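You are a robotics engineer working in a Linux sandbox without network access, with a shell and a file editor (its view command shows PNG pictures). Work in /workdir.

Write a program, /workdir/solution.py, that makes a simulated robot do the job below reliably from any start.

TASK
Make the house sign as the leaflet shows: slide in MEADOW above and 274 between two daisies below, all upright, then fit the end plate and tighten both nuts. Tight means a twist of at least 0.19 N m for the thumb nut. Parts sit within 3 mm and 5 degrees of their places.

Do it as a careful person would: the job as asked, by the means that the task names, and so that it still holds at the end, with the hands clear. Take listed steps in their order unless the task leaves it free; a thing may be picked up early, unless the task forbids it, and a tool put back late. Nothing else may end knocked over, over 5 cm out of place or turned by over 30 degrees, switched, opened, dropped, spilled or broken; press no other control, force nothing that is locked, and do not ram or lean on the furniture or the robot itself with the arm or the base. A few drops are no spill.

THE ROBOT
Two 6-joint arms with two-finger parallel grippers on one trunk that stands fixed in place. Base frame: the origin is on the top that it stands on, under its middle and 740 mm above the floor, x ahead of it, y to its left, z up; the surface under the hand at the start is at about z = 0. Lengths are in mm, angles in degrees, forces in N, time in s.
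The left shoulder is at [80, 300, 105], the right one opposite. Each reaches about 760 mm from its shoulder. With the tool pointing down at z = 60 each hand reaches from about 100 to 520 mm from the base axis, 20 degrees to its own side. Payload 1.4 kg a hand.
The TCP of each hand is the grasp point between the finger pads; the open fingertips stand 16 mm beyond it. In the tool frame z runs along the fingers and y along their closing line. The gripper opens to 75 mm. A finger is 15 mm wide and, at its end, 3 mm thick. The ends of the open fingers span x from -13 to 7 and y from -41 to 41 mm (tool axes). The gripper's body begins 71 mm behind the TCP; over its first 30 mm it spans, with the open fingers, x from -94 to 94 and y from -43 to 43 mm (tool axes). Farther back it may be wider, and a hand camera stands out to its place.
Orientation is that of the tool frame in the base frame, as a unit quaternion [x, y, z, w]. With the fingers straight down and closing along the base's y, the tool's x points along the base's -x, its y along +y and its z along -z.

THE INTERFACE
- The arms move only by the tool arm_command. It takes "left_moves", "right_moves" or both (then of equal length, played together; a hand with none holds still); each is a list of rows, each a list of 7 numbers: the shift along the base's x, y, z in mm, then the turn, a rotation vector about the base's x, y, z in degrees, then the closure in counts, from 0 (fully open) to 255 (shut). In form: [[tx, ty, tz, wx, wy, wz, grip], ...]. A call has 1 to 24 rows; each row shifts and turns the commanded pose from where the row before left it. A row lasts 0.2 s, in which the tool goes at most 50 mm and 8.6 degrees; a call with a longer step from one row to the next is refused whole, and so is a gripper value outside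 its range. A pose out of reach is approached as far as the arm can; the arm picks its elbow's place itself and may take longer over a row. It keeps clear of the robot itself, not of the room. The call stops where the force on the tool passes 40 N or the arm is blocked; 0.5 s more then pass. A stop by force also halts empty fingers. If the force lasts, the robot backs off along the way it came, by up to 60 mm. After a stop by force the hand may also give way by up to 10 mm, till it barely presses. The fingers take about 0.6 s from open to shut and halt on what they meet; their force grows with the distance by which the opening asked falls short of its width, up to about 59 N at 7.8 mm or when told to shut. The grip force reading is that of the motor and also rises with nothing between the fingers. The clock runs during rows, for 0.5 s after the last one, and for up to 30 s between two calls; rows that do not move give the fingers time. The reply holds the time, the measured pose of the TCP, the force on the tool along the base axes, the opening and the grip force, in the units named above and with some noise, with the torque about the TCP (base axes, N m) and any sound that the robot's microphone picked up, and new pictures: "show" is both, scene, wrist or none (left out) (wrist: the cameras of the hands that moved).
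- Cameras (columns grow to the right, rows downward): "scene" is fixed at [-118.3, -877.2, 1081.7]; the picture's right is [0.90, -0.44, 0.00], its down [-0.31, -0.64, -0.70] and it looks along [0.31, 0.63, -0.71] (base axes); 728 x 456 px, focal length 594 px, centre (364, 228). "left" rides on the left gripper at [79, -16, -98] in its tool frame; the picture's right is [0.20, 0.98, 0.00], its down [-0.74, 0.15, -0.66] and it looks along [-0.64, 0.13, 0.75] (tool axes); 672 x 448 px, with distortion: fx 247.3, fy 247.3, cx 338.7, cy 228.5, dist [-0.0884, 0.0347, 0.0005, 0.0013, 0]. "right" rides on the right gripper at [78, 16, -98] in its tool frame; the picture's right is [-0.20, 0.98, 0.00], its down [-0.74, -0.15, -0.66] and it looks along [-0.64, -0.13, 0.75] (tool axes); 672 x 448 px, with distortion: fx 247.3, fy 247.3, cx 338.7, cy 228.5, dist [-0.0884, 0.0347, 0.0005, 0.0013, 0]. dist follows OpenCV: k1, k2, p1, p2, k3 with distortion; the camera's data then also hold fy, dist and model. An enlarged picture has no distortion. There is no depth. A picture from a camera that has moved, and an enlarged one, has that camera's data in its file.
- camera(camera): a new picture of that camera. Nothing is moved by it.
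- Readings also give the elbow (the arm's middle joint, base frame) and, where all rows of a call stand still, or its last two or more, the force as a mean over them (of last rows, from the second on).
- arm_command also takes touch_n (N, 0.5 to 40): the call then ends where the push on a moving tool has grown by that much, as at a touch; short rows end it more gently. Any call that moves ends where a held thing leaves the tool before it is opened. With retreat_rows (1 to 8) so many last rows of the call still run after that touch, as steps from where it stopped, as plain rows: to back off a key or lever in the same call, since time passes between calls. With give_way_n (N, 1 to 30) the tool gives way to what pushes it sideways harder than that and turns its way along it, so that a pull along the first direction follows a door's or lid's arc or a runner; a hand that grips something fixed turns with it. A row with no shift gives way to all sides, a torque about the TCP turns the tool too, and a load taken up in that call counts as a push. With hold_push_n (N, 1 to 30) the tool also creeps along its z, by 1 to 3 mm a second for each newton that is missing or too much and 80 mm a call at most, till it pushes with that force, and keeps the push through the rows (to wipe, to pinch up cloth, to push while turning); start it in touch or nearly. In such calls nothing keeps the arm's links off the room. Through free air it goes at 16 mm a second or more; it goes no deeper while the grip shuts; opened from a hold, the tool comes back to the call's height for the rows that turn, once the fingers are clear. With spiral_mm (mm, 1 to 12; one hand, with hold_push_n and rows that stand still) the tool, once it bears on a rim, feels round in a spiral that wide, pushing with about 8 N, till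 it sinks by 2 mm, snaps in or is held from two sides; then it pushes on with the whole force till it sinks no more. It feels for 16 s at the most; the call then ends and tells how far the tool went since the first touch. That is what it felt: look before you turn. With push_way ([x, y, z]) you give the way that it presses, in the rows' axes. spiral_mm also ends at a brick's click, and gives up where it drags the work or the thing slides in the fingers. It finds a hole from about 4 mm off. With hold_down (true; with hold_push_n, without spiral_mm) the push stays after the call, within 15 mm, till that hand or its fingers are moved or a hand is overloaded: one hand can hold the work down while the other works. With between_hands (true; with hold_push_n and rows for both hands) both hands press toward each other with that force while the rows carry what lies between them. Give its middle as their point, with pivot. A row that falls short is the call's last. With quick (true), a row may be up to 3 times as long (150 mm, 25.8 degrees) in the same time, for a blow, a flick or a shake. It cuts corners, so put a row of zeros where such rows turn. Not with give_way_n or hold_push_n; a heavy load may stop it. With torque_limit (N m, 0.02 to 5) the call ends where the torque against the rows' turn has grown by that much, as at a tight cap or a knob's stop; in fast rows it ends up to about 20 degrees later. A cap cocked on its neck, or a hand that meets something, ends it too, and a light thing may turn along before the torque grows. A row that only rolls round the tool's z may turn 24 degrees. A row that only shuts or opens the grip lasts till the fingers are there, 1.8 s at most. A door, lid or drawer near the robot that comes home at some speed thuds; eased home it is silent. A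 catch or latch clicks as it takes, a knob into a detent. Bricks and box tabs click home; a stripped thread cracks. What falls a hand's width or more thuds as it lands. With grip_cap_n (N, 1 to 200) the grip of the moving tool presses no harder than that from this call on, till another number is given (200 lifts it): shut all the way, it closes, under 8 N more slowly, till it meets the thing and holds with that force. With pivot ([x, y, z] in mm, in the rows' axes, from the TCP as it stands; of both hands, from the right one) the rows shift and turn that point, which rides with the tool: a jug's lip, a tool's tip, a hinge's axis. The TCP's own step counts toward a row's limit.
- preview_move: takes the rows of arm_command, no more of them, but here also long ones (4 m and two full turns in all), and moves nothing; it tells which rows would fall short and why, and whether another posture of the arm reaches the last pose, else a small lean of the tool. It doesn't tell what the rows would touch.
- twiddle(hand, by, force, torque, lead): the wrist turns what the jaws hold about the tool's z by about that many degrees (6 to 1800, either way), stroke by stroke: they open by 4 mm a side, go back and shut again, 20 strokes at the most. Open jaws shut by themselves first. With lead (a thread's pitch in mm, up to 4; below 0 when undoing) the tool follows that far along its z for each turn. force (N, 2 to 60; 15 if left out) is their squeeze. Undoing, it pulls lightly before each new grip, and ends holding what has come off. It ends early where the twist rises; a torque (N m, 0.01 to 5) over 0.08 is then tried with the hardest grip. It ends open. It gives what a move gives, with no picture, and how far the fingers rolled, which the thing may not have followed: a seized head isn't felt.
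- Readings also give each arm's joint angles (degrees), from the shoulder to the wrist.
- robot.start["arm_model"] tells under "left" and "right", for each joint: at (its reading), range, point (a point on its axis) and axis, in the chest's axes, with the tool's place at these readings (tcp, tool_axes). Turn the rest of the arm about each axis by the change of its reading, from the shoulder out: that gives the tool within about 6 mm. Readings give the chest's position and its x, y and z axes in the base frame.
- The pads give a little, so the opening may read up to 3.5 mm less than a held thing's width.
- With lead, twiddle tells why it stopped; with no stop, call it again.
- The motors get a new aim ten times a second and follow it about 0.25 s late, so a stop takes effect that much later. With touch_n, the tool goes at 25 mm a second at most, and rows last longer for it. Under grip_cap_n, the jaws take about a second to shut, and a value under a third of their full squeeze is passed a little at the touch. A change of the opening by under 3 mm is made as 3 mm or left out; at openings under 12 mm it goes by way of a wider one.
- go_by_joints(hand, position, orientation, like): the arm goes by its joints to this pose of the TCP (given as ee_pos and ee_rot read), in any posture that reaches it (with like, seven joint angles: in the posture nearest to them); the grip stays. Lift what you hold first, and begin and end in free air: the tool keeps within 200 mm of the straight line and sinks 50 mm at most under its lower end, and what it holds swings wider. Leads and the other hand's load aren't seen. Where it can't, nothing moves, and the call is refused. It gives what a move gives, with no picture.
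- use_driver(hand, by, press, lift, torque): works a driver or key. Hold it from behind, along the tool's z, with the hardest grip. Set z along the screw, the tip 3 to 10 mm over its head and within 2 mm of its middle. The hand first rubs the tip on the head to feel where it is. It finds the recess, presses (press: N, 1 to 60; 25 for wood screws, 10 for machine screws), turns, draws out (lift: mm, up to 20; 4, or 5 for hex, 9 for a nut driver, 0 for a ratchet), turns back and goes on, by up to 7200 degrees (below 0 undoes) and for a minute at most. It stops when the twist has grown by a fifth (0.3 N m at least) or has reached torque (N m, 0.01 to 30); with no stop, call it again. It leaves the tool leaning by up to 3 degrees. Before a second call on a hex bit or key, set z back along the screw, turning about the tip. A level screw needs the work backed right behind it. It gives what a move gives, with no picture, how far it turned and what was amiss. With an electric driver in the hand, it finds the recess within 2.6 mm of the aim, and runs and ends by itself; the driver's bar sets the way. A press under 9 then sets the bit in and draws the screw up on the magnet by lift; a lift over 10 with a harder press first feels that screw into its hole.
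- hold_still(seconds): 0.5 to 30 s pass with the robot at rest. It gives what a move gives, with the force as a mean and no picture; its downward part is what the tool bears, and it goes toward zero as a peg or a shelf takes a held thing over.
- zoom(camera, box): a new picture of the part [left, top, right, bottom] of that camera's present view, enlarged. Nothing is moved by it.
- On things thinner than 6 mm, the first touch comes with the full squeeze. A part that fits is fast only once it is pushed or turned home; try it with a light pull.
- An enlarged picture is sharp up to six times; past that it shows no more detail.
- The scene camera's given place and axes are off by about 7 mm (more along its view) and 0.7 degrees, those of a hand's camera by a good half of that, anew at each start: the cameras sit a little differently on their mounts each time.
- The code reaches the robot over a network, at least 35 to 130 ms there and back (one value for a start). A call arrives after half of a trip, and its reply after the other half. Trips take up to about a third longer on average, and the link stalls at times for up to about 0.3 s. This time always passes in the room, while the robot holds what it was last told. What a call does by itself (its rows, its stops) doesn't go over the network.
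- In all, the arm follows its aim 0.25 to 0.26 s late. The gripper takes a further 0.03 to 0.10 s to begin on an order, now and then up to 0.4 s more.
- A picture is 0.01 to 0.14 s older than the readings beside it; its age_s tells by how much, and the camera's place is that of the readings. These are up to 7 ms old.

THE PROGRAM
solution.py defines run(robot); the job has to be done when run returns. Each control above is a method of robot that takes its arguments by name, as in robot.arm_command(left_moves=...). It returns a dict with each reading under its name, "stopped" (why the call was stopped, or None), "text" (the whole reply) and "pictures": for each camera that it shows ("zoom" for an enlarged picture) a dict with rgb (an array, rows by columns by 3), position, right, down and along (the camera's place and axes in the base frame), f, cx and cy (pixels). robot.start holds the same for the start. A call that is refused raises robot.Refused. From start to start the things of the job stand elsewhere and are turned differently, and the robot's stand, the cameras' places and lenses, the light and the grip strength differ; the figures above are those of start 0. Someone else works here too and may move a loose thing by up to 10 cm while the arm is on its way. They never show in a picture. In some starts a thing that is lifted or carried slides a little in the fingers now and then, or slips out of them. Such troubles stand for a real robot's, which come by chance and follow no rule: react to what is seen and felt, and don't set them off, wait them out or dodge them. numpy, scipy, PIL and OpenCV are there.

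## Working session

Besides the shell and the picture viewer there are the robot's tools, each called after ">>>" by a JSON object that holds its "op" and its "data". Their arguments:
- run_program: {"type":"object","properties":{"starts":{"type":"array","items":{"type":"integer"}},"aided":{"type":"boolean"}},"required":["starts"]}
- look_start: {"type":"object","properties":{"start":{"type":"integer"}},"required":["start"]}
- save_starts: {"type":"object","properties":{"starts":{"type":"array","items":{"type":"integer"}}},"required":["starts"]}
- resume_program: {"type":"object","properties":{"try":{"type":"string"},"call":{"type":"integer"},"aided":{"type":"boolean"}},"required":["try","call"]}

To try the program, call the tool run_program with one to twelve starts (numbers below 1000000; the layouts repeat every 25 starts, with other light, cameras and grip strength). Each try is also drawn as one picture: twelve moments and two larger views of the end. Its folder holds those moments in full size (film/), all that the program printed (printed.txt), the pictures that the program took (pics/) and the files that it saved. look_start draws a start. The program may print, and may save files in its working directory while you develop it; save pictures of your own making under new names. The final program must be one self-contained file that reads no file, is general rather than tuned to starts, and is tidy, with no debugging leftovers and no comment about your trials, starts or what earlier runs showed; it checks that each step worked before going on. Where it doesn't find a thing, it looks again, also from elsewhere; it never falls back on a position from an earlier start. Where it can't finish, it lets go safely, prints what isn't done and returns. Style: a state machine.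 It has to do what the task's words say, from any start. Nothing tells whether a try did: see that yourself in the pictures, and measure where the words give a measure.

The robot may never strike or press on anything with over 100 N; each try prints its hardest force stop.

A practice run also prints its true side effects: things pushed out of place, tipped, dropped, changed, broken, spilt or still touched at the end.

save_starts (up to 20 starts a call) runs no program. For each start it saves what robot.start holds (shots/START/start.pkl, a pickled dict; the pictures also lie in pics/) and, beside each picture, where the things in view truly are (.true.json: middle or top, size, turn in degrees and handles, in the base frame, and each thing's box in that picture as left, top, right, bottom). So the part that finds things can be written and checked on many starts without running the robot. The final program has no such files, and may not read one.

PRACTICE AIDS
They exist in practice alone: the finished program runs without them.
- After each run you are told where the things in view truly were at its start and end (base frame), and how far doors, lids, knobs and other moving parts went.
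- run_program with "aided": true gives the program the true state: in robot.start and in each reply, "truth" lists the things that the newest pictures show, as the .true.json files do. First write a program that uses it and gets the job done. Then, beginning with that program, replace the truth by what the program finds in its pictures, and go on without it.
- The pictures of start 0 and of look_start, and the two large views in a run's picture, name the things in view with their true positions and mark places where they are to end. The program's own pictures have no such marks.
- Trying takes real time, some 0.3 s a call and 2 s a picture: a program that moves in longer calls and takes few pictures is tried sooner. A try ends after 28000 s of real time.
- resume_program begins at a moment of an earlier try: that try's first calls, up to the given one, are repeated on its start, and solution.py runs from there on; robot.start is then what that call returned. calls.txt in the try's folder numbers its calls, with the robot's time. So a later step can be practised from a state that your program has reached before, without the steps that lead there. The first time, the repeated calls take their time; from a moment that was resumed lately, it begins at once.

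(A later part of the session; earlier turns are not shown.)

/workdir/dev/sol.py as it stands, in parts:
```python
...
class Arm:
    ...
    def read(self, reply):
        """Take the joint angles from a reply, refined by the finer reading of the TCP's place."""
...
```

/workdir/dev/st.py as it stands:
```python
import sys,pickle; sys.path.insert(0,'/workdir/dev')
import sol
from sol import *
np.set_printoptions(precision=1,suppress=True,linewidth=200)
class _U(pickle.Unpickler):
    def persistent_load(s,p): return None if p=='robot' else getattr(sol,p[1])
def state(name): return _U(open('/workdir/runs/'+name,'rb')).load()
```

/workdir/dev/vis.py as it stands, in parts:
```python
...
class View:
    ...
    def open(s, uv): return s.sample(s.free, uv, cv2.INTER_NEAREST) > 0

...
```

```bash
cd /workdir/dev; sed -n 356,410p ../runs/054_start262/log.txt | cut -c1-190; python /tmp/a1.py 054_start262 414 470 | cut -c1-200 | tail -45
```

```text
at [-1.5  1.7 -1.   0.   0.   0.1]
-- drag 7 #413 604s
pressed [-118.9   73.9    0. ] [11.1  1.3  2.5] 4.58 [1.4, 0.5, 3.1] 48.91
dragged [23.1  2.7  1.8] 7.00 [12.5, 2.8, 0.4]
-- choose 7 #421 615s
grip right 42.00 41 7.41 [611.4 -99.4   0. ]
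-- approach 7 #421 617s
measure v072 None 1.00/142
at [-11.8  -6.7  -0.4   0.    0.    0.1]
-- grasp 7 #424 622s
lowered [-0.2  5.8 11.8] 1.56 [1.6, 3.4, 5.7]
lowered [1.2 1.8 7.1] 0.81 [0.7, 2.5, 4.2]
SETBACK the fingers met something on the way down
-- recover 7 #431 629s
-- choose 7 #433 630s
grip right 42.00 41 13.37 [ 624.8 -101.2    0. ]
-- approach 7 #433 632s
measure v073 0.99/141
at [-0.4 -2.8  0.1  0.   0.  -0. ]
-- grasp 7 #435 635s
lowered [-0.9  0.2  1.4] 0.51 [0.9, 0.6, 1.8]
gap 40.50 42.00
-- carry 7 #443 642s
to False [250.  50.   0.] 120.00
-- put_down 7 #444 648s
hold v074 0.75/58 [-0.1  2.4  0.3 -0.2  0.  -0.2]
lowered [ 4.3  7.1 35.9] 3.21 [-2.7, -5.1, 8.0]
SETBACK the place on the table is taken
-- recover 7 #447 652s
-- choose 7 #449 655s
-- carry 7 #449 655s
to False [200. -75.   0.] 90.00
-- put_down 7 #450 658s
hold v075 1.00/80 [  0.3  -4.    1.6 -10.1  -0.5   0.2]
lowered [-0.1 -2.   3.2] 0.70 [-1.1, -0.5, 5.3]
-- choose 7 #456 663s
grip left 42.00 30 1.33 [199.9 -77.1   0. ]
-- approach 7 #456 664s
measure v076 0.99/140
at [-4.7  4.2  1.1  0.   0.   0.3]
-- grasp 7 #460 668s
lowered [ 0.9  0.3 -0.5] 0.36 [-0.6, -0.8, 3.4]
gap 40.60 42.00
-- carry 7 #467 673s
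to True [130.9 -33.2  14.4] 0.00
-- lay_tile 7 #468 676s
hold v077 0.99/86 [-0.2 -2.2  0.3 -0.1  0.6 -0.1]
frame v078 None None
SETBACK the frame is not seen where it was
-- recover 7 #470 678s
-- choose 7 #472 680s
-- overview 7 #472 680s
overview [338.3 180.7   0. ]
-- choose 7 #513 759s
-- carry 7 #513 759s
419 right 24 [ 653.  -123.4   23.7] [17.8 47.5 82.4  3.2 21.4 99.9] gap 13.9 min over frame 999  [2.8, -0.8, 2.4]
420 right 7 [607.  -97.3  23.9] [ 22.4  40.5  95.6  -3.   24.1 102.7] gap 14.1 min over frame 999  [12.5, 2.8, 0.4]
421 right 6 [604.5 -98.1  64.5] [ 22.2  36.1  91.9   6.5  23.6 102.7] gap 14.1 min over frame 999  [0.1, 0.5, -1.2]
422 right 22 [ 590.5 -111.5   76.2] [ 13.5  52.5  46.   51.8 -26.1 -26.4] gap 14.1 min over frame 76 [  97.  -32. -118.] [-0.2, 2.1, 3.8]
423 right 1 [ 590.3 -111.9   75.6] [ 13.5  52.2  46.7  51.3 -26.2 -26.4] gap 57.7 min over frame 999  [2.2, 1.3, 2.8]
425 right 4 [ 607.1 -109.2   50. ] [ 13.3  56.2  45.6  47.  -26.4 -26.9] gap 57.7 min over frame 999  [-3.7, 1.3, 5.3]
426 right 3 [ 607.4 -110.2   47.7] [ 13.2  56.   46.6  46.  -26.4 -26.5] gap 57.7 min over frame 999  [-0.1, 4.6, 5.8]
427 right 3 [ 611.3 -116.    43.3] [ 12.6  56.3  47.1  45.1 -26.4 -27.6] gap 57.7 min over frame 999  [-0.4, 2.2, 3.2]
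428 right 3 [ 611.1 -116.4   40.6] [ 12.6  57.2  45.6  46.3 -26.4 -28. ] gap 57.7 min over frame 999  [-3.3, 1.3, 2.7]
429 right 3 [ 611.2 -116.1   38.7] [ 12.6  56.8  46.9  45.2 -26.4 -27.6] gap 57.7 min over frame 999  [4.4, 4.0, 5.7]
430 right 4 [ 609.8 -111.6   29.4] [ 13.   56.2  50.5  41.6 -26.3 -26.6] gap 57.7 min over frame 999  [1.6, 3.4, 5.7]
431 right 5 [ 611.3 -115.7   23.1] [ 12.7  56.9  50.4  41.6 -26.2 -27.8] gap 57.7 min over frame 999  [0.7, 2.5, 4.2]
432 right 1 [ 611.2 -115.9   22.7] [ 12.7  56.9  50.5  41.5 -26.2 -27.8] gap 67.8 min over frame 999  [-0.4, 3.6, 3.6]
433 right 5 [ 610.1 -122.1   52.5] [ 12.2  59.3  38.2  53.3 -26.  -28.4] gap 67.8 min over frame 999  [0.1, 0.2, -0.3]
434 right 3 [ 608.9 -122.8   56.3] [ 12.2  60.5  34.8  56.4 -26.  -29.4] gap 57.7 min over frame 999  [-1.8, -0.3, -1.2]
436 right 3 [ 610.1 -122.7   29.4] [ 12.4  57.9  46.2  46.5 -25.2 -28.9] gap 57.7 min over frame 999  [0.8, -0.1, 0.4]
437 right 3 [ 610.4 -120.8   26.8] [ 12.5  58.4  45.8  46.5 -25.6 -28.7] gap 57.7 min over frame 999  [-1.6, -0.6, 0.6]
438 right 3 [ 611.2 -118.9   26.7] [ 12.7  59.   44.6  47.1 -25.5 -28.6] gap 57.7 min over frame 999  [-0.8, 0.0, 0.7]
439 right 3 [ 610.9 -118.3   23.8] [ 12.7  58.8  45.9  45.9 -25.7 -28.4] gap 57.7 min over frame 999  [-2.0, -0.8, -0.6]
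440 right 3 [ 610.1 -119.1   26.1] [ 12.6  58.8  45.1  47.  -25.8 -28.8] gap 57.7 min over frame 999  [1.3, 1.5, 0.0]
441 right 3 [ 611.4 -115.9   19.4] [ 12.8  58.1  48.5  43.1 -25.8 -27.9] gap 57.7 min over frame 999  [0.9, 0.6, 1.8]
442 right 1 [ 611.1 -115.6   19. ] [ 12.8  58.   48.9  42.8 -25.9 -28. ] gap 40.5 min over frame 999  [2.2, 1.0, 2.2]
443 right 5 [ 607.2 -120.4   47.1] [ 12.5  61.   35.6  55.7 -25.8 -28.3] gap 40.5 min over frame 999  [-1.3, 0.3, -1.8]
444 right 15 [232.3  30.8  62.3] [ 66.5   5.4 119.9  25.8  22.3  31.9] gap 40.5 min over frame 39 [ 6.5 20.2 16. ] [1.3, 1.7, -0.3]
446 right 3 [233.7  40.1  56.9] [ 66.6   6.3 120.9  21.8  21.7  32.3] gap 40.5 min over frame 999  [-0.7, -1.9, 3.8]
447 right 4 [236.9  46.2  52.2] [ 66.7   6.5 123.2  16.4  22.3  32.4] gap 40.5 min over frame 999  [-2.7, -5.1, 8.0]
448 right 1 [237.2  46.   52.2] [ 66.7   6.5 123.2  16.4  22.3  32.4] gap 40.5 min over frame 999  [-2.4, -3.4, 7.6]
449 right 5 [237.5  42.3  66.2] [ 66.4   5.2 120.8  21.1  22.2  32.2] gap 40.5 min over frame 999  [-0.6, 0.2, -1.6]
450 right 7 [179.9 -76.4  70.3] [ 73.3 -10.9 131.5  50.2  37.1  71.1] gap 40.5 min over frame 999  [0.7, 1.7, -0.5]
452 right 3 [180.  -79.   52.2] [ 67.   -7.6 130.4  49.8  27.   66.9] gap 40.5 min over frame 999  [-0.5, 0.1, -1.1]
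453 right 3 [179.5 -77.1  35.6] [ 67.3  -6.  133.   45.5  27.1  67.2] gap 40.5 min over frame 999  [-0.7, -0.1, -0.7]
454 right 3 [179.4 -78.1  21.9] [ 67.2  -4.9 135.3  41.8  26.9  66.6] gap 40.5 min over frame 999  [-1.1, -0.5, 5.3]
455 right 1 [179.9 -78.   20.4] [ 67.1  -4.8 135.7  41.2  26.9  66.5] gap 50.3 min over frame 999  [-1.7, -0.9, 5.2]
456 right 5 [180.7 -79.7  69.8] [ 66.7  -9.2 127.7  53.5  26.8  66. ] gap 50.5 min over frame 999  [-1.1, 0.5, -0.7]
457 right 10 [ 335.9 -252.5  218.5] [ 9.9  5.  78.4 85.8  0.4 -0.1] gap 50.5 min over frame 999  [-1.1, 0.3, -0.6]
458 left 17 [197.1 -76.6  73.1] [-77.3  23.9  86.6  59.2 -27.  -75.8] gap 0.0 min over frame 89 [ 6.5 -3.  16. ] [0.8, 0.4, 1.1]
459 left 1 [197.1 -76.5  72.9] [-77.3  24.   86.6  59.2 -27.  -75.7] gap 57.5 min over frame 999  [0.0, -0.3, 0.1]
461 left 4 [190.6 -80.5  36.1] [-78.4  26.4  91.6  52.5 -27.  -76.8] gap 57.5 min over frame 999  [1.0, -1.4, 0.9]
462 left 3 [190.7 -79.9  35.6] [-78.5  26.3  91.9  52.4 -27.3 -77.1] gap 57.5 min over frame 999  [0.2, -1.0, -0.4]
463 left 3 [190.3 -80.1  35.6] [-78.6  26.3  91.9  52.4 -27.3 -77.1] gap 57.5 min over frame 999  [0.6, -0.2, -1.4]
464 left 3 [190.1 -80.7  36.4] [-78.9  26.3  91.8  52.5 -28.1 -77.7] gap 57.5 min over frame 999  [-0.2, 1.0, -0.1]
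465 left 3 [190.6 -80.2  21.1] [-78.8  27.1  94.3  49.1 -27.8 -77.5] gap 57.4 min over frame 999  [-0.6, -0.8, 3.4]
466 left 1 [190.8 -80.5  21. ] [-78.7  27.1  94.3  49.  -27.7 -77.2] gap 40.6 min over frame 999  [0.4, 2.3, 2.7]
467 left 5 [191.7 -80.1  71.6] [-78.5  24.5  86.2  59.5 -27.7 -77. ] gap 40.6 min over frame 999  [-0.1, -1.1, -0.9]
468 left 14 [438.3 263.3  71.7] [ -5.8   6.4 112.   29.1   1.2   0.3] gap 40.6 min over frame 49 [  6.5 -23.3  16. ] [1.3, -1.2, 0.1]
```

```bash
cd /workdir; sed -n '/def tipping/,$p' src/g_plan.py; sed -n '/^class Arm/,$p' src/b_arm.py
```

```text
    def tipping(self, T):
        """A steep grip on a nut, and a tool pose that leans so far back that the nut then stands on its rim."""
        places, plans = (self.spots("nut", None)[:, None] @ turn(2, np.arange(0, 360, 30))).reshape(-1, 4, 4) @ TIPPED, []
        for arm in self.world.arms:
            choices = [Grip(arm, "nut", side, LEANS[-1]) for side in range(0, 360, 30)]
            taking, leaving = self.taking(choices, T, None), self.taking(choices[:1], places, None)[0] + apart(places, T) / 200
            plans.append((taking.min() + leaving.min(), choices[taking.argmin()], places[leaving.argmin()] @ choices[0].hold))
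        return cheapest(plans)

    def toppling(self, T):
        """An arm, and the poses of its shut fingers before and after they push over a nut that stands on its rim."""
        yaws, leans = grid(range(0, 360, 30), (0, 15, 30)).T
        tools = T @ shift([[-20], [14]], 0, NUT_HEIGHT + 4) @ upright(yaws, leans) @ shift(-2, 0, -TIP)
        extra = self.crowding(tools, 0, None).max(0) + leans / 15
        return cheapest((cost, arm, *pair) for arm in self.world.arms
                        for cost, *pair in zip(self.effort(arm, tools, 0).max(0) + extra, *tools))

    # -- working on a thing in the frame

    def handler(self, label, *places):
        """The grip for looking at a thing at poses in the frame, and for pushing or turning it there."""
        arms, foot = self.world.arms, self.world.frame.pose @ shift(*places[0][:2, 3])
        arcs = {arm: len(self.arc(arm, foot)) if label == "nut" else 99 for arm in arms}
        pushers = (Pusher(arm, side, lean) for arm in arms for side in range(0, 360, 30) for lean in (-15, 0, 15, 30))

        def cost(grip):
            change = np.abs(grip.arm.solve(self.world.frame.pose @ places[0] @ grip.hold) - grip.arm.q).max()
            return self.at_frame(grip, np.array(places)).max() + np.nan_to_num(change) / 150 + 120 / (arcs[grip.arm] + 1)
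        return min((grip for grip in (pushers if label in WIDTHS else grips(arms, label)) if grip.fits_frame), key=cost)

    def arc(self, arm, foot):
        """A long clockwise run of tool poses with the fingers around the nut on a stud; they lean if that gains room."""
        choices = [Grip(arm, "nut", 0, lean) for lean in (0, 15, 30, -15)]
        holds = np.array([shift(z=NUT_TIPS - grip.level) @ grip.hold for grip in choices])
        tools = shift(*foot[:3, 3]) @ turn(2, -np.arange(0, 720, ARC_STEP)) @ holds[:, None]
        cost = self.effort(arm, tools, NUT_GAP, 0) + self.world.room.intrusion(apply(tools, hand_points(NUT_GAP)))
        runs = [(row, list(run)) for row, free in enumerate(cost < cost.min() + 2)
                for good, run in itertools.groupby(range(len(free)), key=free.item) if good]
        row, run = max(runs, key=lambda entry: min(len(entry[1]), 14) + len(entry[1]) / 50 - 2 * entry[0], default=(0, []))
        return tools[row, run]

    # -- searching and travelling

    def vantages(self, near):
        """Arms, tool poses and the places they look at: a given place from several sides, then all the table."""
        room, places = self.world.room, grid(np.arange(60, 850, 140), np.arange(-840, 841, 140))
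        places = places[(distance_to(room.table) < 30)[cells(places)] & (room.afar[cells(places)] < 150)]
        places = sorted(places, key=lambda place: length(place - near))
        yaws, leans, distances = grid(range(0, 360, 30), (0, 20, 40), (110, 220)).T
        used = collections.defaultdict(float)
        for place in [near] * 2 + places[:6] + [near] + places[6:] + places:
            tools = shift(*place) @ upright(yaws, leans) @ shift(18, 0, -distances)
            efforts = np.array([self.effort(arm, tools, OPEN, 0) for arm in self.world.arms])
            costs = np.where(efforts < 3.5, efforts + leans / 40 + distances / 25 + used[tuple(place)], np.inf)
            which, best = np.unravel_index(costs.argmin(), costs.shape)
            used[tuple(place)] += 3 * (np.abs(wrap(yaws - yaws[best])) < 80)
            if np.isfinite(costs.min()):
                yield self.world.arms[which], tools[best], place

    def routes(self, arm, ends):
        """Postures to pass between two others: none, drawn in toward the arm's foot, swung aside, or raised."""
        tools, outward = arm.tool(ends), turn(2, ends[:, 0])[:, :3, 0]
        radii = ((tools[:, :3, 3] - arm.base) * outward).sum(1)
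        yield []
        for radius in (360, 280, 200):
            yield arm.solve(shift(*(outward * (radius - radii)[:, None]).T) @ tools)
        for swung in (ends + (swing, 0, 0, 0, 0, 0) for swing in (-15, 15, -30, 30)):
            yield from (swung[:1], swung[1:], swung)
        yield arm.solve(shift(z=120) @ tools)

    def way(self, arm, goal, gap, load):
        """A path to a posture that keeps the arm and its load off the table and away from tall things."""
        points, ends = np.vstack([hand_points(gap), load]), np.array([arm.q, goal])
        low = min(apply(arm.tool(ends), points)[..., 2].min(), TRAVEL)
        best = np.inf, None, None
        for route in self.routes(arm, ends):
            path = arm.sweep([q for q in route if not np.isnan(q).any()] + [goal])
            trace = arm.tool(path)
            raised = arm.solve(shift(z=np.clip(low - apply(trace, points)[..., 2].min(1), 0, None)) @ trace)
            path = np.where(np.isnan(raised), path, raised)
            risk = self.hazard(arm, path, gap, load)
            risk += np.clip(low - 6 - apply(arm.tool(path), points)[..., 2].min(1), 0, None)
            best = min(best, (risk.sum() + 0.08 * len(path), risk.max(), path), key=lambda entry: entry[0])
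            if risk.sum() < 0.5:
                break
        if best[1] > self.hazard(arm, ends, gap, load).max() + 20:
            raise Blocked(f"the {arm.name} arm has no free way")
        return best[2]
class Arm:
    """One arm: its kinematics, what is learnt about its errors, and its moves.

    Joint vectors q are always as the motors read them. `error` holds, for each joint, a zero
    offset, a gain and a flex under gravity, and then small twists of the tool and of the foot.
    """

    ERROR_MEAN = np.r_[[0] * 6, [0] * 6, 0, 0, 0, 1.0, 0.3, 0.3, [0] * 6, 0, 0, 0, 0, -0.7, 0]
    ERROR_SPREAD = np.r_[0.6, 1.2, 1.5, 2.5, 2, 2.5, 0.4, 1.2, 1, 1.5, 1.5, 0.3, 0.01, 0.3, 0.5, 1, 1, 0.5,
                         1.2, 1.2, 1.2, 0.3, 0.3, 0.3, 12, 3, 2, 0.3, 0.5, 0.01]

    def __init__(self, robot, name):
        self.robot, self.name = robot, name
        model = robot.start["arm_model"][name]
        self.side = 1 if name == "left" else -1
        self.axis_sign = np.sign(model["axis"][0][2])
        self.base = np.round(np.add(robot.start["chest position"], [*model["point"][0][:2], 0]))
        self.error = self.ERROR_MEAN.copy()
        self.mount = nominal_mount(self.side)
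        self.drag = np.c_[np.zeros(6), FRICTION, np.zeros((6, 2))]
        self.drag_cov = np.tile(np.diag([0.35, 0.09, 0.08, 0.02]) ** 2, (6, 1, 1))
        self.closure = 0
        self.read(robot.start)
        self.command, self.in_step = self.chain(self.q)[-1], False

    # -- kinematics

    def chain(self, q):
        """Poses of the six links and of the TCP."""
        links = [shift(*self.base) @ turn(2, q[..., 0])]
        for j, offset in enumerate(JOINT_OFFSETS, 1):
            links.append(links[-1] @ shift(*offset) @ turn(JOINT_AXES[j], q[..., j]))
        return links + [links[-1] @ shift(*TCP_OFFSET)]

    def angles(self, T):
        """Joint angles of the ideal arm for TCP poses; NaN where they are out of reach."""
        wrist = T[..., :3, 3] - T[..., :3, :3] @ TCP_OFFSET - self.base
        azimuth = np.degrees(np.arctan2(wrist[..., 1], wrist[..., 0]))
        local = turn(2, -azimuth) @ T
        yaw = -np.degrees(np.arcsin(np.clip(local[..., 1, 2], -1, 1)))
        pitch = np.arctan2(local[..., 0, 2], local[..., 2, 2])
        out = length(wrist[..., :2]) - JOINT_OFFSETS[0][0] - JOINT_OFFSETS[3][2] * np.sin(pitch)
        up = wrist[..., 2] - JOINT_OFFSETS[3][2] * np.cos(pitch)
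        upper, fore = length(np.array(JOINT_OFFSETS[1:3]))
        cosine = (out ** 2 + up ** 2 - upper ** 2 - fore ** 2) / (2 * upper * fore)
        bend = np.arccos(np.where(np.abs(cosine) <= 1, cosine, np.nan))
        shoulder = np.degrees(np.arctan2(out, up) - np.arctan2(fore * np.sin(bend), upper + fore * cosine))
        elbow = np.degrees(bend + np.arctan2(-JOINT_OFFSETS[2][0], JOINT_OFFSETS[2][2]))
        pitch = np.degrees(pitch)
        roll = yaw_of(turn(0, -yaw) @ turn(1, -pitch) @ local)
        return np.stack([azimuth, shoulder, elbow, wrap(pitch - shoulder - elbow), yaw, roll], -1)

    def gravity(self, q):
        """Torque of gravity on each joint, N m."""
        links, torque = self.chain(q), np.zeros(np.shape(q))
        for link, centre, mass in LINK_MASSES:
            point = links[link][..., :3, :3] @ centre + links[link][..., :3, 3]
            for j in range(1, link + 1):
                axis, lever = links[j][..., :3, JOINT_AXES[j]], point - links[j][..., :3, 3]
                torque[..., j] += (axis[..., 1] * lever[..., 0] - axis[..., 0] * lever[..., 1]) * mass * 9.81e-3
        return torque

    def error_terms(self, q):
        return np.stack([np.ones(np.shape(q)), np.radians(q - JOINT_MIDDLE), self.gravity(q)], -2)

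    def deviation(self, q):
        return (self.error_terms(q) * self.error[:18].reshape(3, 6)).sum(-2)

    def footing(self):
        return shift(*self.base) @ twist(self.error[24:]) @ shift(*-self.base)

    def links(self, q):
        """True poses of the six links and of the TCP."""
        footing = self.footing()
        return [footing @ link for link in self.chain(q + self.deviation(q))]

    def tool(self, q=None):
        """True pose of the TCP."""
        q = self.q if q is None else q
        return self.footing() @ self.chain(q + self.deviation(q))[-1] @ twist(self.error[18:24])

    def solve(self, T):
        """Joint readings at which the TCP truly has the pose T; NaN beyond the joints' limits."""
        ideal = self.angles(inv(self.footing()) @ T @ inv(twist(self.error[18:24])))
        q = ideal - self.deviation(ideal - self.deviation(ideal))
        return np.where(((q >= JOINT_LOW) & (q <= JOINT_HIGH)).all(-1, keepdims=True), q, np.nan)

    # -- readings

    def read(self, reply):
        """Take the joint angles from a reply, refined by the finer reading of the TCP's place."""
        r, s = reply[self.name + "_joint angles"], self.axis_sign
        q = np.array([s * r[0], r[1], r[3], r[4], s * (r[5] - 90), s * r[6]])
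        places = self.chain(q + np.r_[np.zeros((1, 6)), 0.01 * np.eye(6)])[-1][:, :3, 3]
        J = (places[1:] - places[0]).T / 0.01
        self.q = q + J.T @ np.linalg.solve(J @ J.T + 3 * np.eye(3), reply[self.name + "_ee_pos"] - places[0])
        self.gap = reply[self.name + "_finger_gap"]
        self.reply = reply

    # -- joint friction: how far the command has to lead a joint

    def drag_terms(self, q, heading):
        torque = self.gravity(q)
        return np.stack([np.ones(np.shape(q)), heading, torque, heading * np.abs(torque)], -1)

    def lead(self, q, heading):
        return (self.drag_terms(q, heading) * self.drag).sum(-1)

    def learn_drag(self, before, heading):
        """Kalman update from a free move that began at `before` and ended along `heading`."""
        travel = self.q - before
        terms, lag = self.drag_terms(self.q, heading), self.angles(self.command) - self.q
        self.drag_cov[:, 0, 0] += 0.025 ** 2 + (0.0012 * length(travel)) ** 2
        self.drag_cov[:, 1, 1] += 0.008 ** 2
        for j in np.flatnonzero(np.abs(heading) == 1):
            surprise = lag[j] - terms[j] @ self.drag[j]
            if travel[j] * heading[j] > 0.04 or surprise * heading[j] > 0:
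                spread = self.drag_cov[j] @ terms[j]
                gain = spread / (terms[j] @ spread + 0.14 ** 2)
                self.drag[j] += gain * np.clip(surprise, -0.6, 0.6)
                self.drag_cov[j] -= np.outer(gain, spread)

    # -- moves

    def rows(self, aims, quick):
        """Rows that lead the commanded pose through joint aims, and the pose each one ends in."""
        rows, ends, T = [], [], self.command
        for a, b in zip([self.angles(T), *aims], aims):
            step = untwist(inv(self.chain(a)[-1]) @ self.chain(b)[-1])
            count = int(max(length(step[:3]) / 46, length(step[3:]) / 8.1) / (3 if quick else 1)) + 1
            for goal in self.chain(np.linspace(a, b, count + 1)[1:])[-1]:
                move = np.round(goal[:3, 3] - T[:3, 3], 1)
                spin = np.round(Rotation.from_matrix(goal[:3, :3] @ T[:3, :3].T).as_rotvec(degrees=True), 1)
                T = pose(Rotation.from_rotvec(spin, degrees=True).as_matrix() @ T[:3, :3], T[:3, 3] + move)
                rows.append([*move.tolist(), *spin.tolist(), self.closure])
                ends.append(T)
        return rows, ends

    def call(self, rows, **options):
        self.read(self.robot.arm_command(**{self.name + "_moves": rows}, **options))
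        why = self.reply["stopped"] or ("a move fell short" if "short" in self.reply["text"] else None)
        if why:
            self.lose_step()
            raise (Resisted if "torque grew" in why else Blocked)(f"the {self.name} arm stopped: {why}")

    def lose_step(self):
        """The commanded pose is no longer known exactly."""
        self.command, self.in_step = self.chain(self.q + self.lead(self.q, np.zeros(6)))[-1], False

    def regain_step(self):
        """In free air, set the commanded pose anew where it is; close to its body the robot may refuse that."""
        if self.in_step:
            return
        position = np.round(self.command[:3, 3], 1)
        orientation = np.round(Rotation.from_matrix(self.command[:3, :3]).as_quat(), 4)
        with contextlib.suppress(self.robot.Refused):
            self.read(self.robot.go_by_joints(hand=self.name, position=position.tolist(), orientation=orientation.tolist()))
            self.command, self.in_step = pose(Rotation.from_quat(orientation).as_matrix(), position), True

    def follow(self, path, free=True, **options):
        """Move through joint readings, leading each joint by its friction."""
        before = self.q
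        steps = np.diff([before, *path], axis=0)
        headings = np.clip(steps * len(path) / 0.15, -1, 1)
        aims = np.clip(path + self.lead(path, headings), JOINT_LOW - 1, JOINT_HIGH + 1)
        rows, ends = self.rows(aims, options.get("quick"))
        for first in range(0, len(rows), 24):
            self.call(rows[first:first + 24], **options)
            self.command = ends[first:first + 24][-1]
        if free and self.in_step:
            self.learn_drag(before, headings[-1] * (np.abs(headings[len(path) // 2:].mean(0)) == 1))

    def sweep(self, postures):
        """Joint-space path through postures, slowing toward its end."""
        path = [self.q]
        for goal in postures:
            trial = self.chain(np.linspace(path[-1], goal, 21))[-1]
            turns = Rotation.from_matrix(np.swapaxes(trial[:-1, :3, :3], 1, 2) @ trial[1:, :3, :3]).magnitude()
            pace = max(length(np.diff(trial[:, :3, 3], axis=0)).max() / 40, np.degrees(turns.max()) / 7.3)
            path += list(np.linspace(path[-1], goal, int(20 * pace) + 2)[1:])
        return np.array(path[1:-1] + [path[-1] + share * (path[-2] - path[-1]) for share in (0.4, 0.12, 0)])

    def straight(self, goal, pace=12.0):
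        """Joint readings along a straight line of the TCP, at most `pace` mm a row."""
        start = self.tool()
        way = untwist(inv(start) @ goal)
        count = max(int(max(length(way[:3]) / pace, length(way[3:]) / 5)) + 1, 3)
        path = self.solve(np.array([start @ twist(way * share) for share in np.arange(1, count + 1) / count]))
        if np.isnan(path[-1]).any():
            raise Blocked(f"a pose is beyond the {self.name} arm's reach")
        return path[~np.isnan(path[:, 0])]

    def miss(self, goal):
        """How far the TCP is from a pose: shift along the base's axes and angle."""
        T = self.tool()
        return T[:3, 3] - goal[:3, 3], length(untwist(inv(goal) @ T)[3:])

    def settle(self, goal, within=0.7, tries=5):
        """Go straight to a pose in free air, correcting until the readings agree."""
        for _ in range(tries):
            offset, angle = self.miss(goal)
            if length(offset) < within and angle < 0.5 * within:
                break
            self.follow(self.straight(goal))

    def want_gap(self, gap):
        """The fingers go to this opening with the next rows."""
        self.closure = int(round(np.clip(255 * (1 - gap / OPEN), 0, 255)))

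    def set_gap(self, gap, **options):
        self.want_gap(gap)
        self.call([[0, 0, 0, 0, 0, 0, self.closure]], **options)


def nominal_mount(side):
    """Pose of a hand camera (x right, y down, z along the view) in its tool frame."""
    return shift(78.7, -16.4 * side, -97.8) @ turn(2, 90 - 11.7 * side) @ turn(0, -41.03)


def upright(yaw, lean=0.0):
    """Tool pointing down, its camera toward -x at yaw 0, the fingers leaning away from the camera."""
    return turn(2, yaw) @ turn(1, 180 - np.asarray(lean))
```

```bash
cd /workdir/dev; awk '/-- drag 7 #443/{f=1} /-- lay_tile 7/{f=0} f' ../runs/054_start287/log.txt | cut -c1-150; python /tmp/a1.py 054_start262 443 444 v| cut -c1-200 | tail -28
```

```text
-- drag 7 #443 642s
pressed [-78.6 162.    0. ] [10.2  1.2  4.2] 4.66 [-6.4, -0.2, 0.5] 55.12
dragged [17.6 -4.8  4.8] 6.01 [4.1, 0.1, 2.9]
-- choose 7 #450 651s
grip right 42.00 41 11.39 [ 662.4 -152.5    0. ]
-- approach 7 #450 652s
measure v075 0.90/128
at [-4.8 -8.9  1.5  0.   0.   4.1]
-- grasp 7 #452 655s
lowered [1.5 0.3 4.5] 0.37 [-1.4, -0.8, 0.4]
lowered [2.3 0.8 5. ] 0.64 [3.7, 0.4, 0.9]
gap 40.40 42.00
-- carry 7 #461 662s
to False [250.  50.   0.] 120.00
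-- put_down 7 #462 667s
hold v076 0.89/75 [ 0.1 -1.2 -4.3  0.2  0.6  0.4]
lowered [2.2 3.9 5.8] 0.92 [-0.8, -0.3, 4.9]
SETBACK the place on the table is taken
-- recover 7 #466 671s
-- choose 7 #468 673s
-- carry 7 #468 673s
to False [200. -75.   0.] 90.00
-- put_down 7 #469 676s
hold v077 1.00/84 [-0.1 -0.3 -0.1 -0.3  0.1  0.3]
lowered [1.9 2.4 6. ] 0.64 [-0.9, 0.0, 6.7]
SETBACK the place on the table is taken
-- recover 7 #473 680s
-- choose 7 #475 682s
-- carry 7 #475 682s
to False [ 300. -100.    0.] 90.00
-- put_down 7 #476 684s
hold v078 1.00/83 [-0.1 -0.1 -0.1  0.3 -0.   0.2]
lowered [2.5 2.2 6.2] 0.87 [-1.8, -0.8, 6.0]
SETBACK the place on the table is taken
-- recover 7 #480 688s
-- choose 7 #482 690s
-- carry 7 #482 690s
to False [ 400. -100.    0.] 90.00
-- put_down 7 #483 692s
hold v079 1.00/83 [-0.1 -0.  -0.   0.1  0.   0.2]
lowered [3.5 1.6 4.9] 0.46 [-0.5, 0.0, 4.6]
-- choose 7 #489 697s
grip right 55.00 0 4.32 [403.7 -98.3   0. ]
-- approach 7 #489 699s
measure v080 None 0.99/141
at [-4.7 12.2  0.2  0.   0.  -0.3]
-- grasp 7 #492 702s
lowered [ 1.  -0.1  1.1] 0.10 [0.3, 0.3, 1.1]
gap 53.90 55.00
-- carry 7 #498 707s
to False [ 400. -100.    0.] 0.00
-- put_down 7 #499 714s
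hold v081 1.00/99 [2.9 0.5 0.9 0.2 0.4 0.2]
lowered [0.7 0.3 2.2] 0.56 [-2.6, -1.5, 2.0]
-- choose 7 #505 720s
grip left 42.00 30 1.24 [400.9 -99.7   0. ]
-- approach 7 #505 720s
measure v082 1.00/142
at [-2.4 -2.3  1.3  0.   0.  -0. ]
-- grasp 7 #509 724s
lowered [ 0.2 -0.5  2.2] 0.19 [-0.8, 0.1, 0.3]
gap 40.60 42.00
-- carry 7 #515 729s
to True [130.9 -33.2  14.4] 0.00
frame [400.4 135.7   0. ] 84.19427937530052 [('frame', array([400.4, 135.7])), ('M', array([211.6,  78.6])), ('daisy', array([217.7, -21.1])), ('D', array([353. , -97.9])), ('W', array([126.8, -47.8])
443 right 5 [ 607.2 -120.4   47.1] [ 12.5  61.   35.6  55.7 -25.8 -28.3] gap 40.5 min over frame 999  [-1.3, 0.3, -1.8]
      [ 611.1 -115.6   19. ] [ 12.8  58.   48.9  42.8 -25.9 -28. ] 2.0
      [ 612.7 -118.5   34.2] [ 12.5  57.7  46.1  45.5 -25.9 -28. ] 18.0
      [ 611.2 -118.8   33.8] [ 12.5  58.8  43.5  48.1 -26.  -28. ] 17.0
      [ 611.  -118.8   44.5] [ 12.5  59.1  40.6  50.7 -26.  -28. ] 28.0
      [ 610.8 -118.9   55.1] [ 12.5  59.6  37.1  53.7 -26.  -28. ] 38.0
      [ 610.2 -118.9   65.8] [ 12.5  60.5  33.   56.9 -26.  -28. ] 49.0
      [ 607.2 -120.4   47.1] [ 12.5  61.   35.6  55.7 -25.8 -28.3] 30.0
444 right 15 [232.3  30.8  62.3] [ 66.5   5.4 119.9  25.8  22.3  31.9] gap 40.5 min over frame 39 [ 6.5 20.2 16. ] [1.3, 1.7, -0.3]
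      [ 607.2 -120.4   47.1] [ 12.5  61.   35.6  55.7 -25.8 -28.3] 30.0
      [583.4 -91.4  35.4] [ 16.7  57.6  43.8  52.6 -21.6 -23.4] 17.0
      [559.8 -62.7  41.4] [ 20.9  53.3  50.   50.4 -18.  -18.7] 23.0
      [533.6 -36.8  46.8] [ 25.   49.   56.5  47.9 -14.4 -13.9] 29.0
      [505.2 -14.   51.6] [ 29.2  44.7  62.9  45.6 -10.9  -9.2] 34.0
      [475.    5.4  55.6] [33.4 40.4 69.2 43.3 -7.3 -4.5] 38.0
      [443.6  21.3  59. ] [37.6 36.1 75.7 40.9 -3.6  0.3] 42.0
      [411.4  33.5  61.4] [41.7 31.7 82.1 38.5 -0.   5. ] 44.0
      [379.1  42.2  62.9] [45.9 27.4 88.6 36.1  3.6  9.8] 46.0
      [346.9  47.2  63.5] [50.1 23.  95.2 33.5  7.3 14.5] 46.0
      [315.3  48.8  63.1] [ 54.3  18.7 101.6  31.1  10.9  19.2] 46.0
      [284.9  47.   61.7] [ 58.4  14.4 108.   28.8  14.5  23.9] 44.0
      [256.2  42.1  59.2] [ 62.6  10.1 114.6  26.2  18.2  28.7] 42.0
      [239.8  37.8  57.3] [ 65.1   7.5 118.4  24.8  20.3  31.5] 40.0
      [232.4  35.4  56.3] [ 66.3   6.3 120.2  24.1  21.4  32.8] 40.0
      [229.3  34.4  55.9] [ 66.8   5.8 121.   23.9  21.8  33.3] 39.0
      [232.3  30.8  62.3] [ 66.5   5.4 119.9  25.8  22.3  31.9] 45.0
```

```bash
cd /workdir; python - <<'E'
import glob,re,collections
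rows=[]
for f in sorted(glob.glob('runs/0[45]*/log.txt')):
    L=open(f).read().split('\n'); grip=''
    for i,l in enumerate(L):
        if l.startswith('grip '): grip=l
        if l.startswith('-- put_down'):
            for m in L[i+1:i+4]:
                if m.startswith('lowered'):
                    z=float(re.findall(r'-?\d+\.?\d*',m)[2]); rows.append((z,f.split('/')[1],l[12:],grip[:24],m[-22:])); break
import numpy as np
z=np.array([r[0] for r in rows]); print(len(z),np.histogram(z,[-5,0,1,2,3,4,5,5.5,6,7,8,10,50]))
for r in sorted(rows):
    if r[0]>4.4: print(r)
E
sed -n '/^class Plan/,/^def fit_/p' src/e_find.py | head -70; grep -n "^[A-Z_, ]* = " src/c_shapes.py
```

```text
253 (array([ 21, 124,  75,  20,   5,   3,   0,   1,   2,   0,   0,   2]), array([-5. ,  0. ,  1. ,  2. ,  3. ,  4. ,  5. ,  5.5,  6. ,  7. ,  8. ,
       10. , 50. ]))
(4.9, '054_start287', '7 #483 692s', 'grip right 42.00 41 11.3', ' 0.46 [-0.5, 0.0, 4.6]')
(5.8, '054_start287', '7 #462 667s', 'grip right 42.00 41 11.3', '0.92 [-0.8, -0.3, 4.9]')
(6.0, '054_start287', '7 #469 676s', 'grip right 42.00 41 11.3', ' 0.64 [-0.9, 0.0, 6.7]')
(6.2, '054_start287', '7 #476 684s', 'grip right 42.00 41 11.3', '0.87 [-1.8, -0.8, 6.0]')
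(32.6, '050_start112', '7 #501 746s', 'grip right 42.00 41 10.1', '1.73 [-1.4, -0.4, 4.4]')
(35.9, '054_start262', '7 #444 648s', 'grip right 42.00 41 13.3', '3.21 [-2.7, -5.1, 8.0]')
class Plan:
    """Colours on a level grid (rows along x), and where they are seen."""

    def __init__(self, colour, seen, xs, ys):
        self.colour, self.seen, self.xs, self.ys = colour, seen, xs, ys
        self.cell = xs[1] - xs[0]
        self.layers = np.dstack([colour[..., 0] * seen, colour[..., 1] * seen, seen]).astype(np.float32)

    def without(self, mask):
        return Plan(self.colour, self.seen & ~mask, self.xs, self.ys)

    def mean(self, pattern, reach, yaw):
        """Mean brightness and warmth, and the share that is seen, under a pattern of a thing's own x and y."""
        steps = self.cell * np.arange(-(reach // self.cell) - 1, reach // self.cell + 2)
        x, y = np.meshgrid(steps, steps, indexing="ij")
        cosine, sine = np.cos(np.radians(yaw)), np.sin(np.radians(yaw))
        kernel = pattern(cosine * x + sine * y, cosine * y - sine * x).astype(np.float32)
        bright, warm, count = cv2.split(cv2.filter2D(self.layers, -1, kernel, borderType=cv2.BORDER_CONSTANT))
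        return bright / np.maximum(count, 0.5), warm / np.maximum(count, 0.5), count / kernel.sum()

    def peaks(self, scores, yaws, least, spacing, most):
        """Poses of the highest local maxima of scores (yaw, x, y)."""
        scores = np.array(scores, np.float32)
        best, size = scores.max(0), int(spacing / self.cell) * 2 + 1
        found = np.argwhere((best == cv2.dilate(best, np.ones((size, size)))) & (best > least))
        found = sorted(found, key=lambda cell: -best[tuple(cell)])[:most]
        return [flat(self.xs[i], self.ys[j], yaws[scores[:, i, j].argmax()]) for i, j in found]

    def spot(self, label):
        """Likely places of a kind of thing."""
        return self.spot_tiles() if label in WIDTHS else self.spot_nuts() if label == "nut" else self.spot_slabs(label)

    def spot_tiles(self):
        """Tiles have a yellow band, a white middle and a blue wave."""
        scores = {}
        for yaw in range(0, 180, 15):
            top, middle, bottom = (self.mean(lambda x, y: (np.abs(x) < 16.5) & (np.abs(y - at) < half), 32, yaw)
                                   for at, half in ((24, 3.3), (0, 20), (-24, 3.3)))
            for heading, band, wave in ((yaw, top, bottom), (yaw + 180, bottom, top)):
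                least = np.minimum.reduce([band[1] - middle[1] + 0.2, middle[1] - wave[1], 1.5 * (middle[0] - wave[0])])
                scores[heading] = (least + 0.15 * (band[1] - wave[1])) * (np.minimum(top[2], bottom[2]) > 0.5)
        return self.peaks(list(scores.values()), list(scores), 0.22, 12, 24)

    def spot_nuts(self):
        """Nuts are discs that are warmer in colour than all around them."""
        _, warm, share = self.mean(lambda x, y: np.hypot(x, y) < 10.5, 11, 0)
        around = [self.mean(lambda x, y: np.hypot(x - 22, y) < 5.5, 27, yaw)[1] for yaw in range(0, 360, 60)]
        return self.peaks([(warm - np.sort(around, 0)[-2]) * (share > 0.7)], [0], 0.12, 14, 24)

    def spot_slabs(self, label):
        """The frame and the plate are rectangles that are colder in colour than their surroundings, the plate all along."""
        (a, b), yaws, scores = SHAPES[label].half, np.arange(0, 180, 5), []
        middles, half = np.linspace(-b, b, 11 if label == "plate" else 3, retstep=True)
        for yaw in yaws:
            def warmth(pattern):
                return self.mean(pattern, np.hypot(a, b) + 15, yaw)[1:]
            parts = np.array([warmth(lambda x, y: (np.abs(x) < a) & (np.abs(y - at) < half)) for at in middles[1::2]])
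            inside, share = np.where(parts[:, 1] > 0.2, parts[:, 0], -1).max(0), parts[:, 1].mean(0)
            sides = [warmth(lambda x, y: (np.abs(k * x - a - 8) < 6) & (np.abs(y) < b))[0] for k in (1, -1)]
            sides += [warmth(lambda x, y: (np.abs(k * y - b - 8) < 6) & (np.abs(x) < a))[0] for k in (1, -1)]
            scores.append((np.sort(sides, 0)[:3].mean(0) - inside) * (share > 0.6))
        places = self.peaks(scores, yaws, 0.08, 30, 10)
        return places if label == "plate" else places + [place @ turn(2, 180) for place in places]


def window(view, middle, reach, cell, height):
    """The plan at a height around a place, cut down to what the view shows of it; None if nothing.

    Its warmth counts from that of the wood."""
    xs, ys = (middle[k] + np.arange(-reach, reach + 0.1, cell) for k in range(2))
6:TILE_LENGTH, TILE_THICK, BEVEL, BAND_Y, WAVE_Y = 55.0, 8.0, 0.6, 21.2, -19.5
7:FLOOR, RAIL_TOP, LIP_TOP, STUD_TOP = 14.4, 17.7, 25.9, 38.0
8:CHANNEL_END, CHANNEL_Y = 105.2, 33.2
9:STUD_X, STUD_Y, STUD_RADIUS = 131.0, 67.4, 2.9
10:PLATE_THICK, NUT_RADIUS, NUT_BOSS, NUT_HEIGHT = 8.0, 12.25, 4.0, 13.0
11:LIPS, RAILS = ((-7.6, 7.6), (58.6, 74.1), (-74.1, -58.6)), ((-5, 5), (61.4, 74.1), (-74.1, -61.4))
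12:NEAR_SIDE, ANY_SIDE, FAR_SIDE = 1, 0, -1
113:NUT_BODIES = [np.vstack([circle(0, 0, z, radius, 24)[:, :3] for z in heights])
115:ON_RIM = shift(z=NUT_RADIUS) @ turn(1, -90) @ shift(z=-(NUT_BOSS + NUT_HEIGHT) / 2)
159:GLYPHS = {
173:WIDTHS = {label: 35.0 if label in "MEADOW" else 42.0 for label in GLYPHS}
174:SHAPES = {"frame": frame_shape(False), "closed frame": frame_shape(True), "plate": plate_shape(), "nut": nut_shape(),
```

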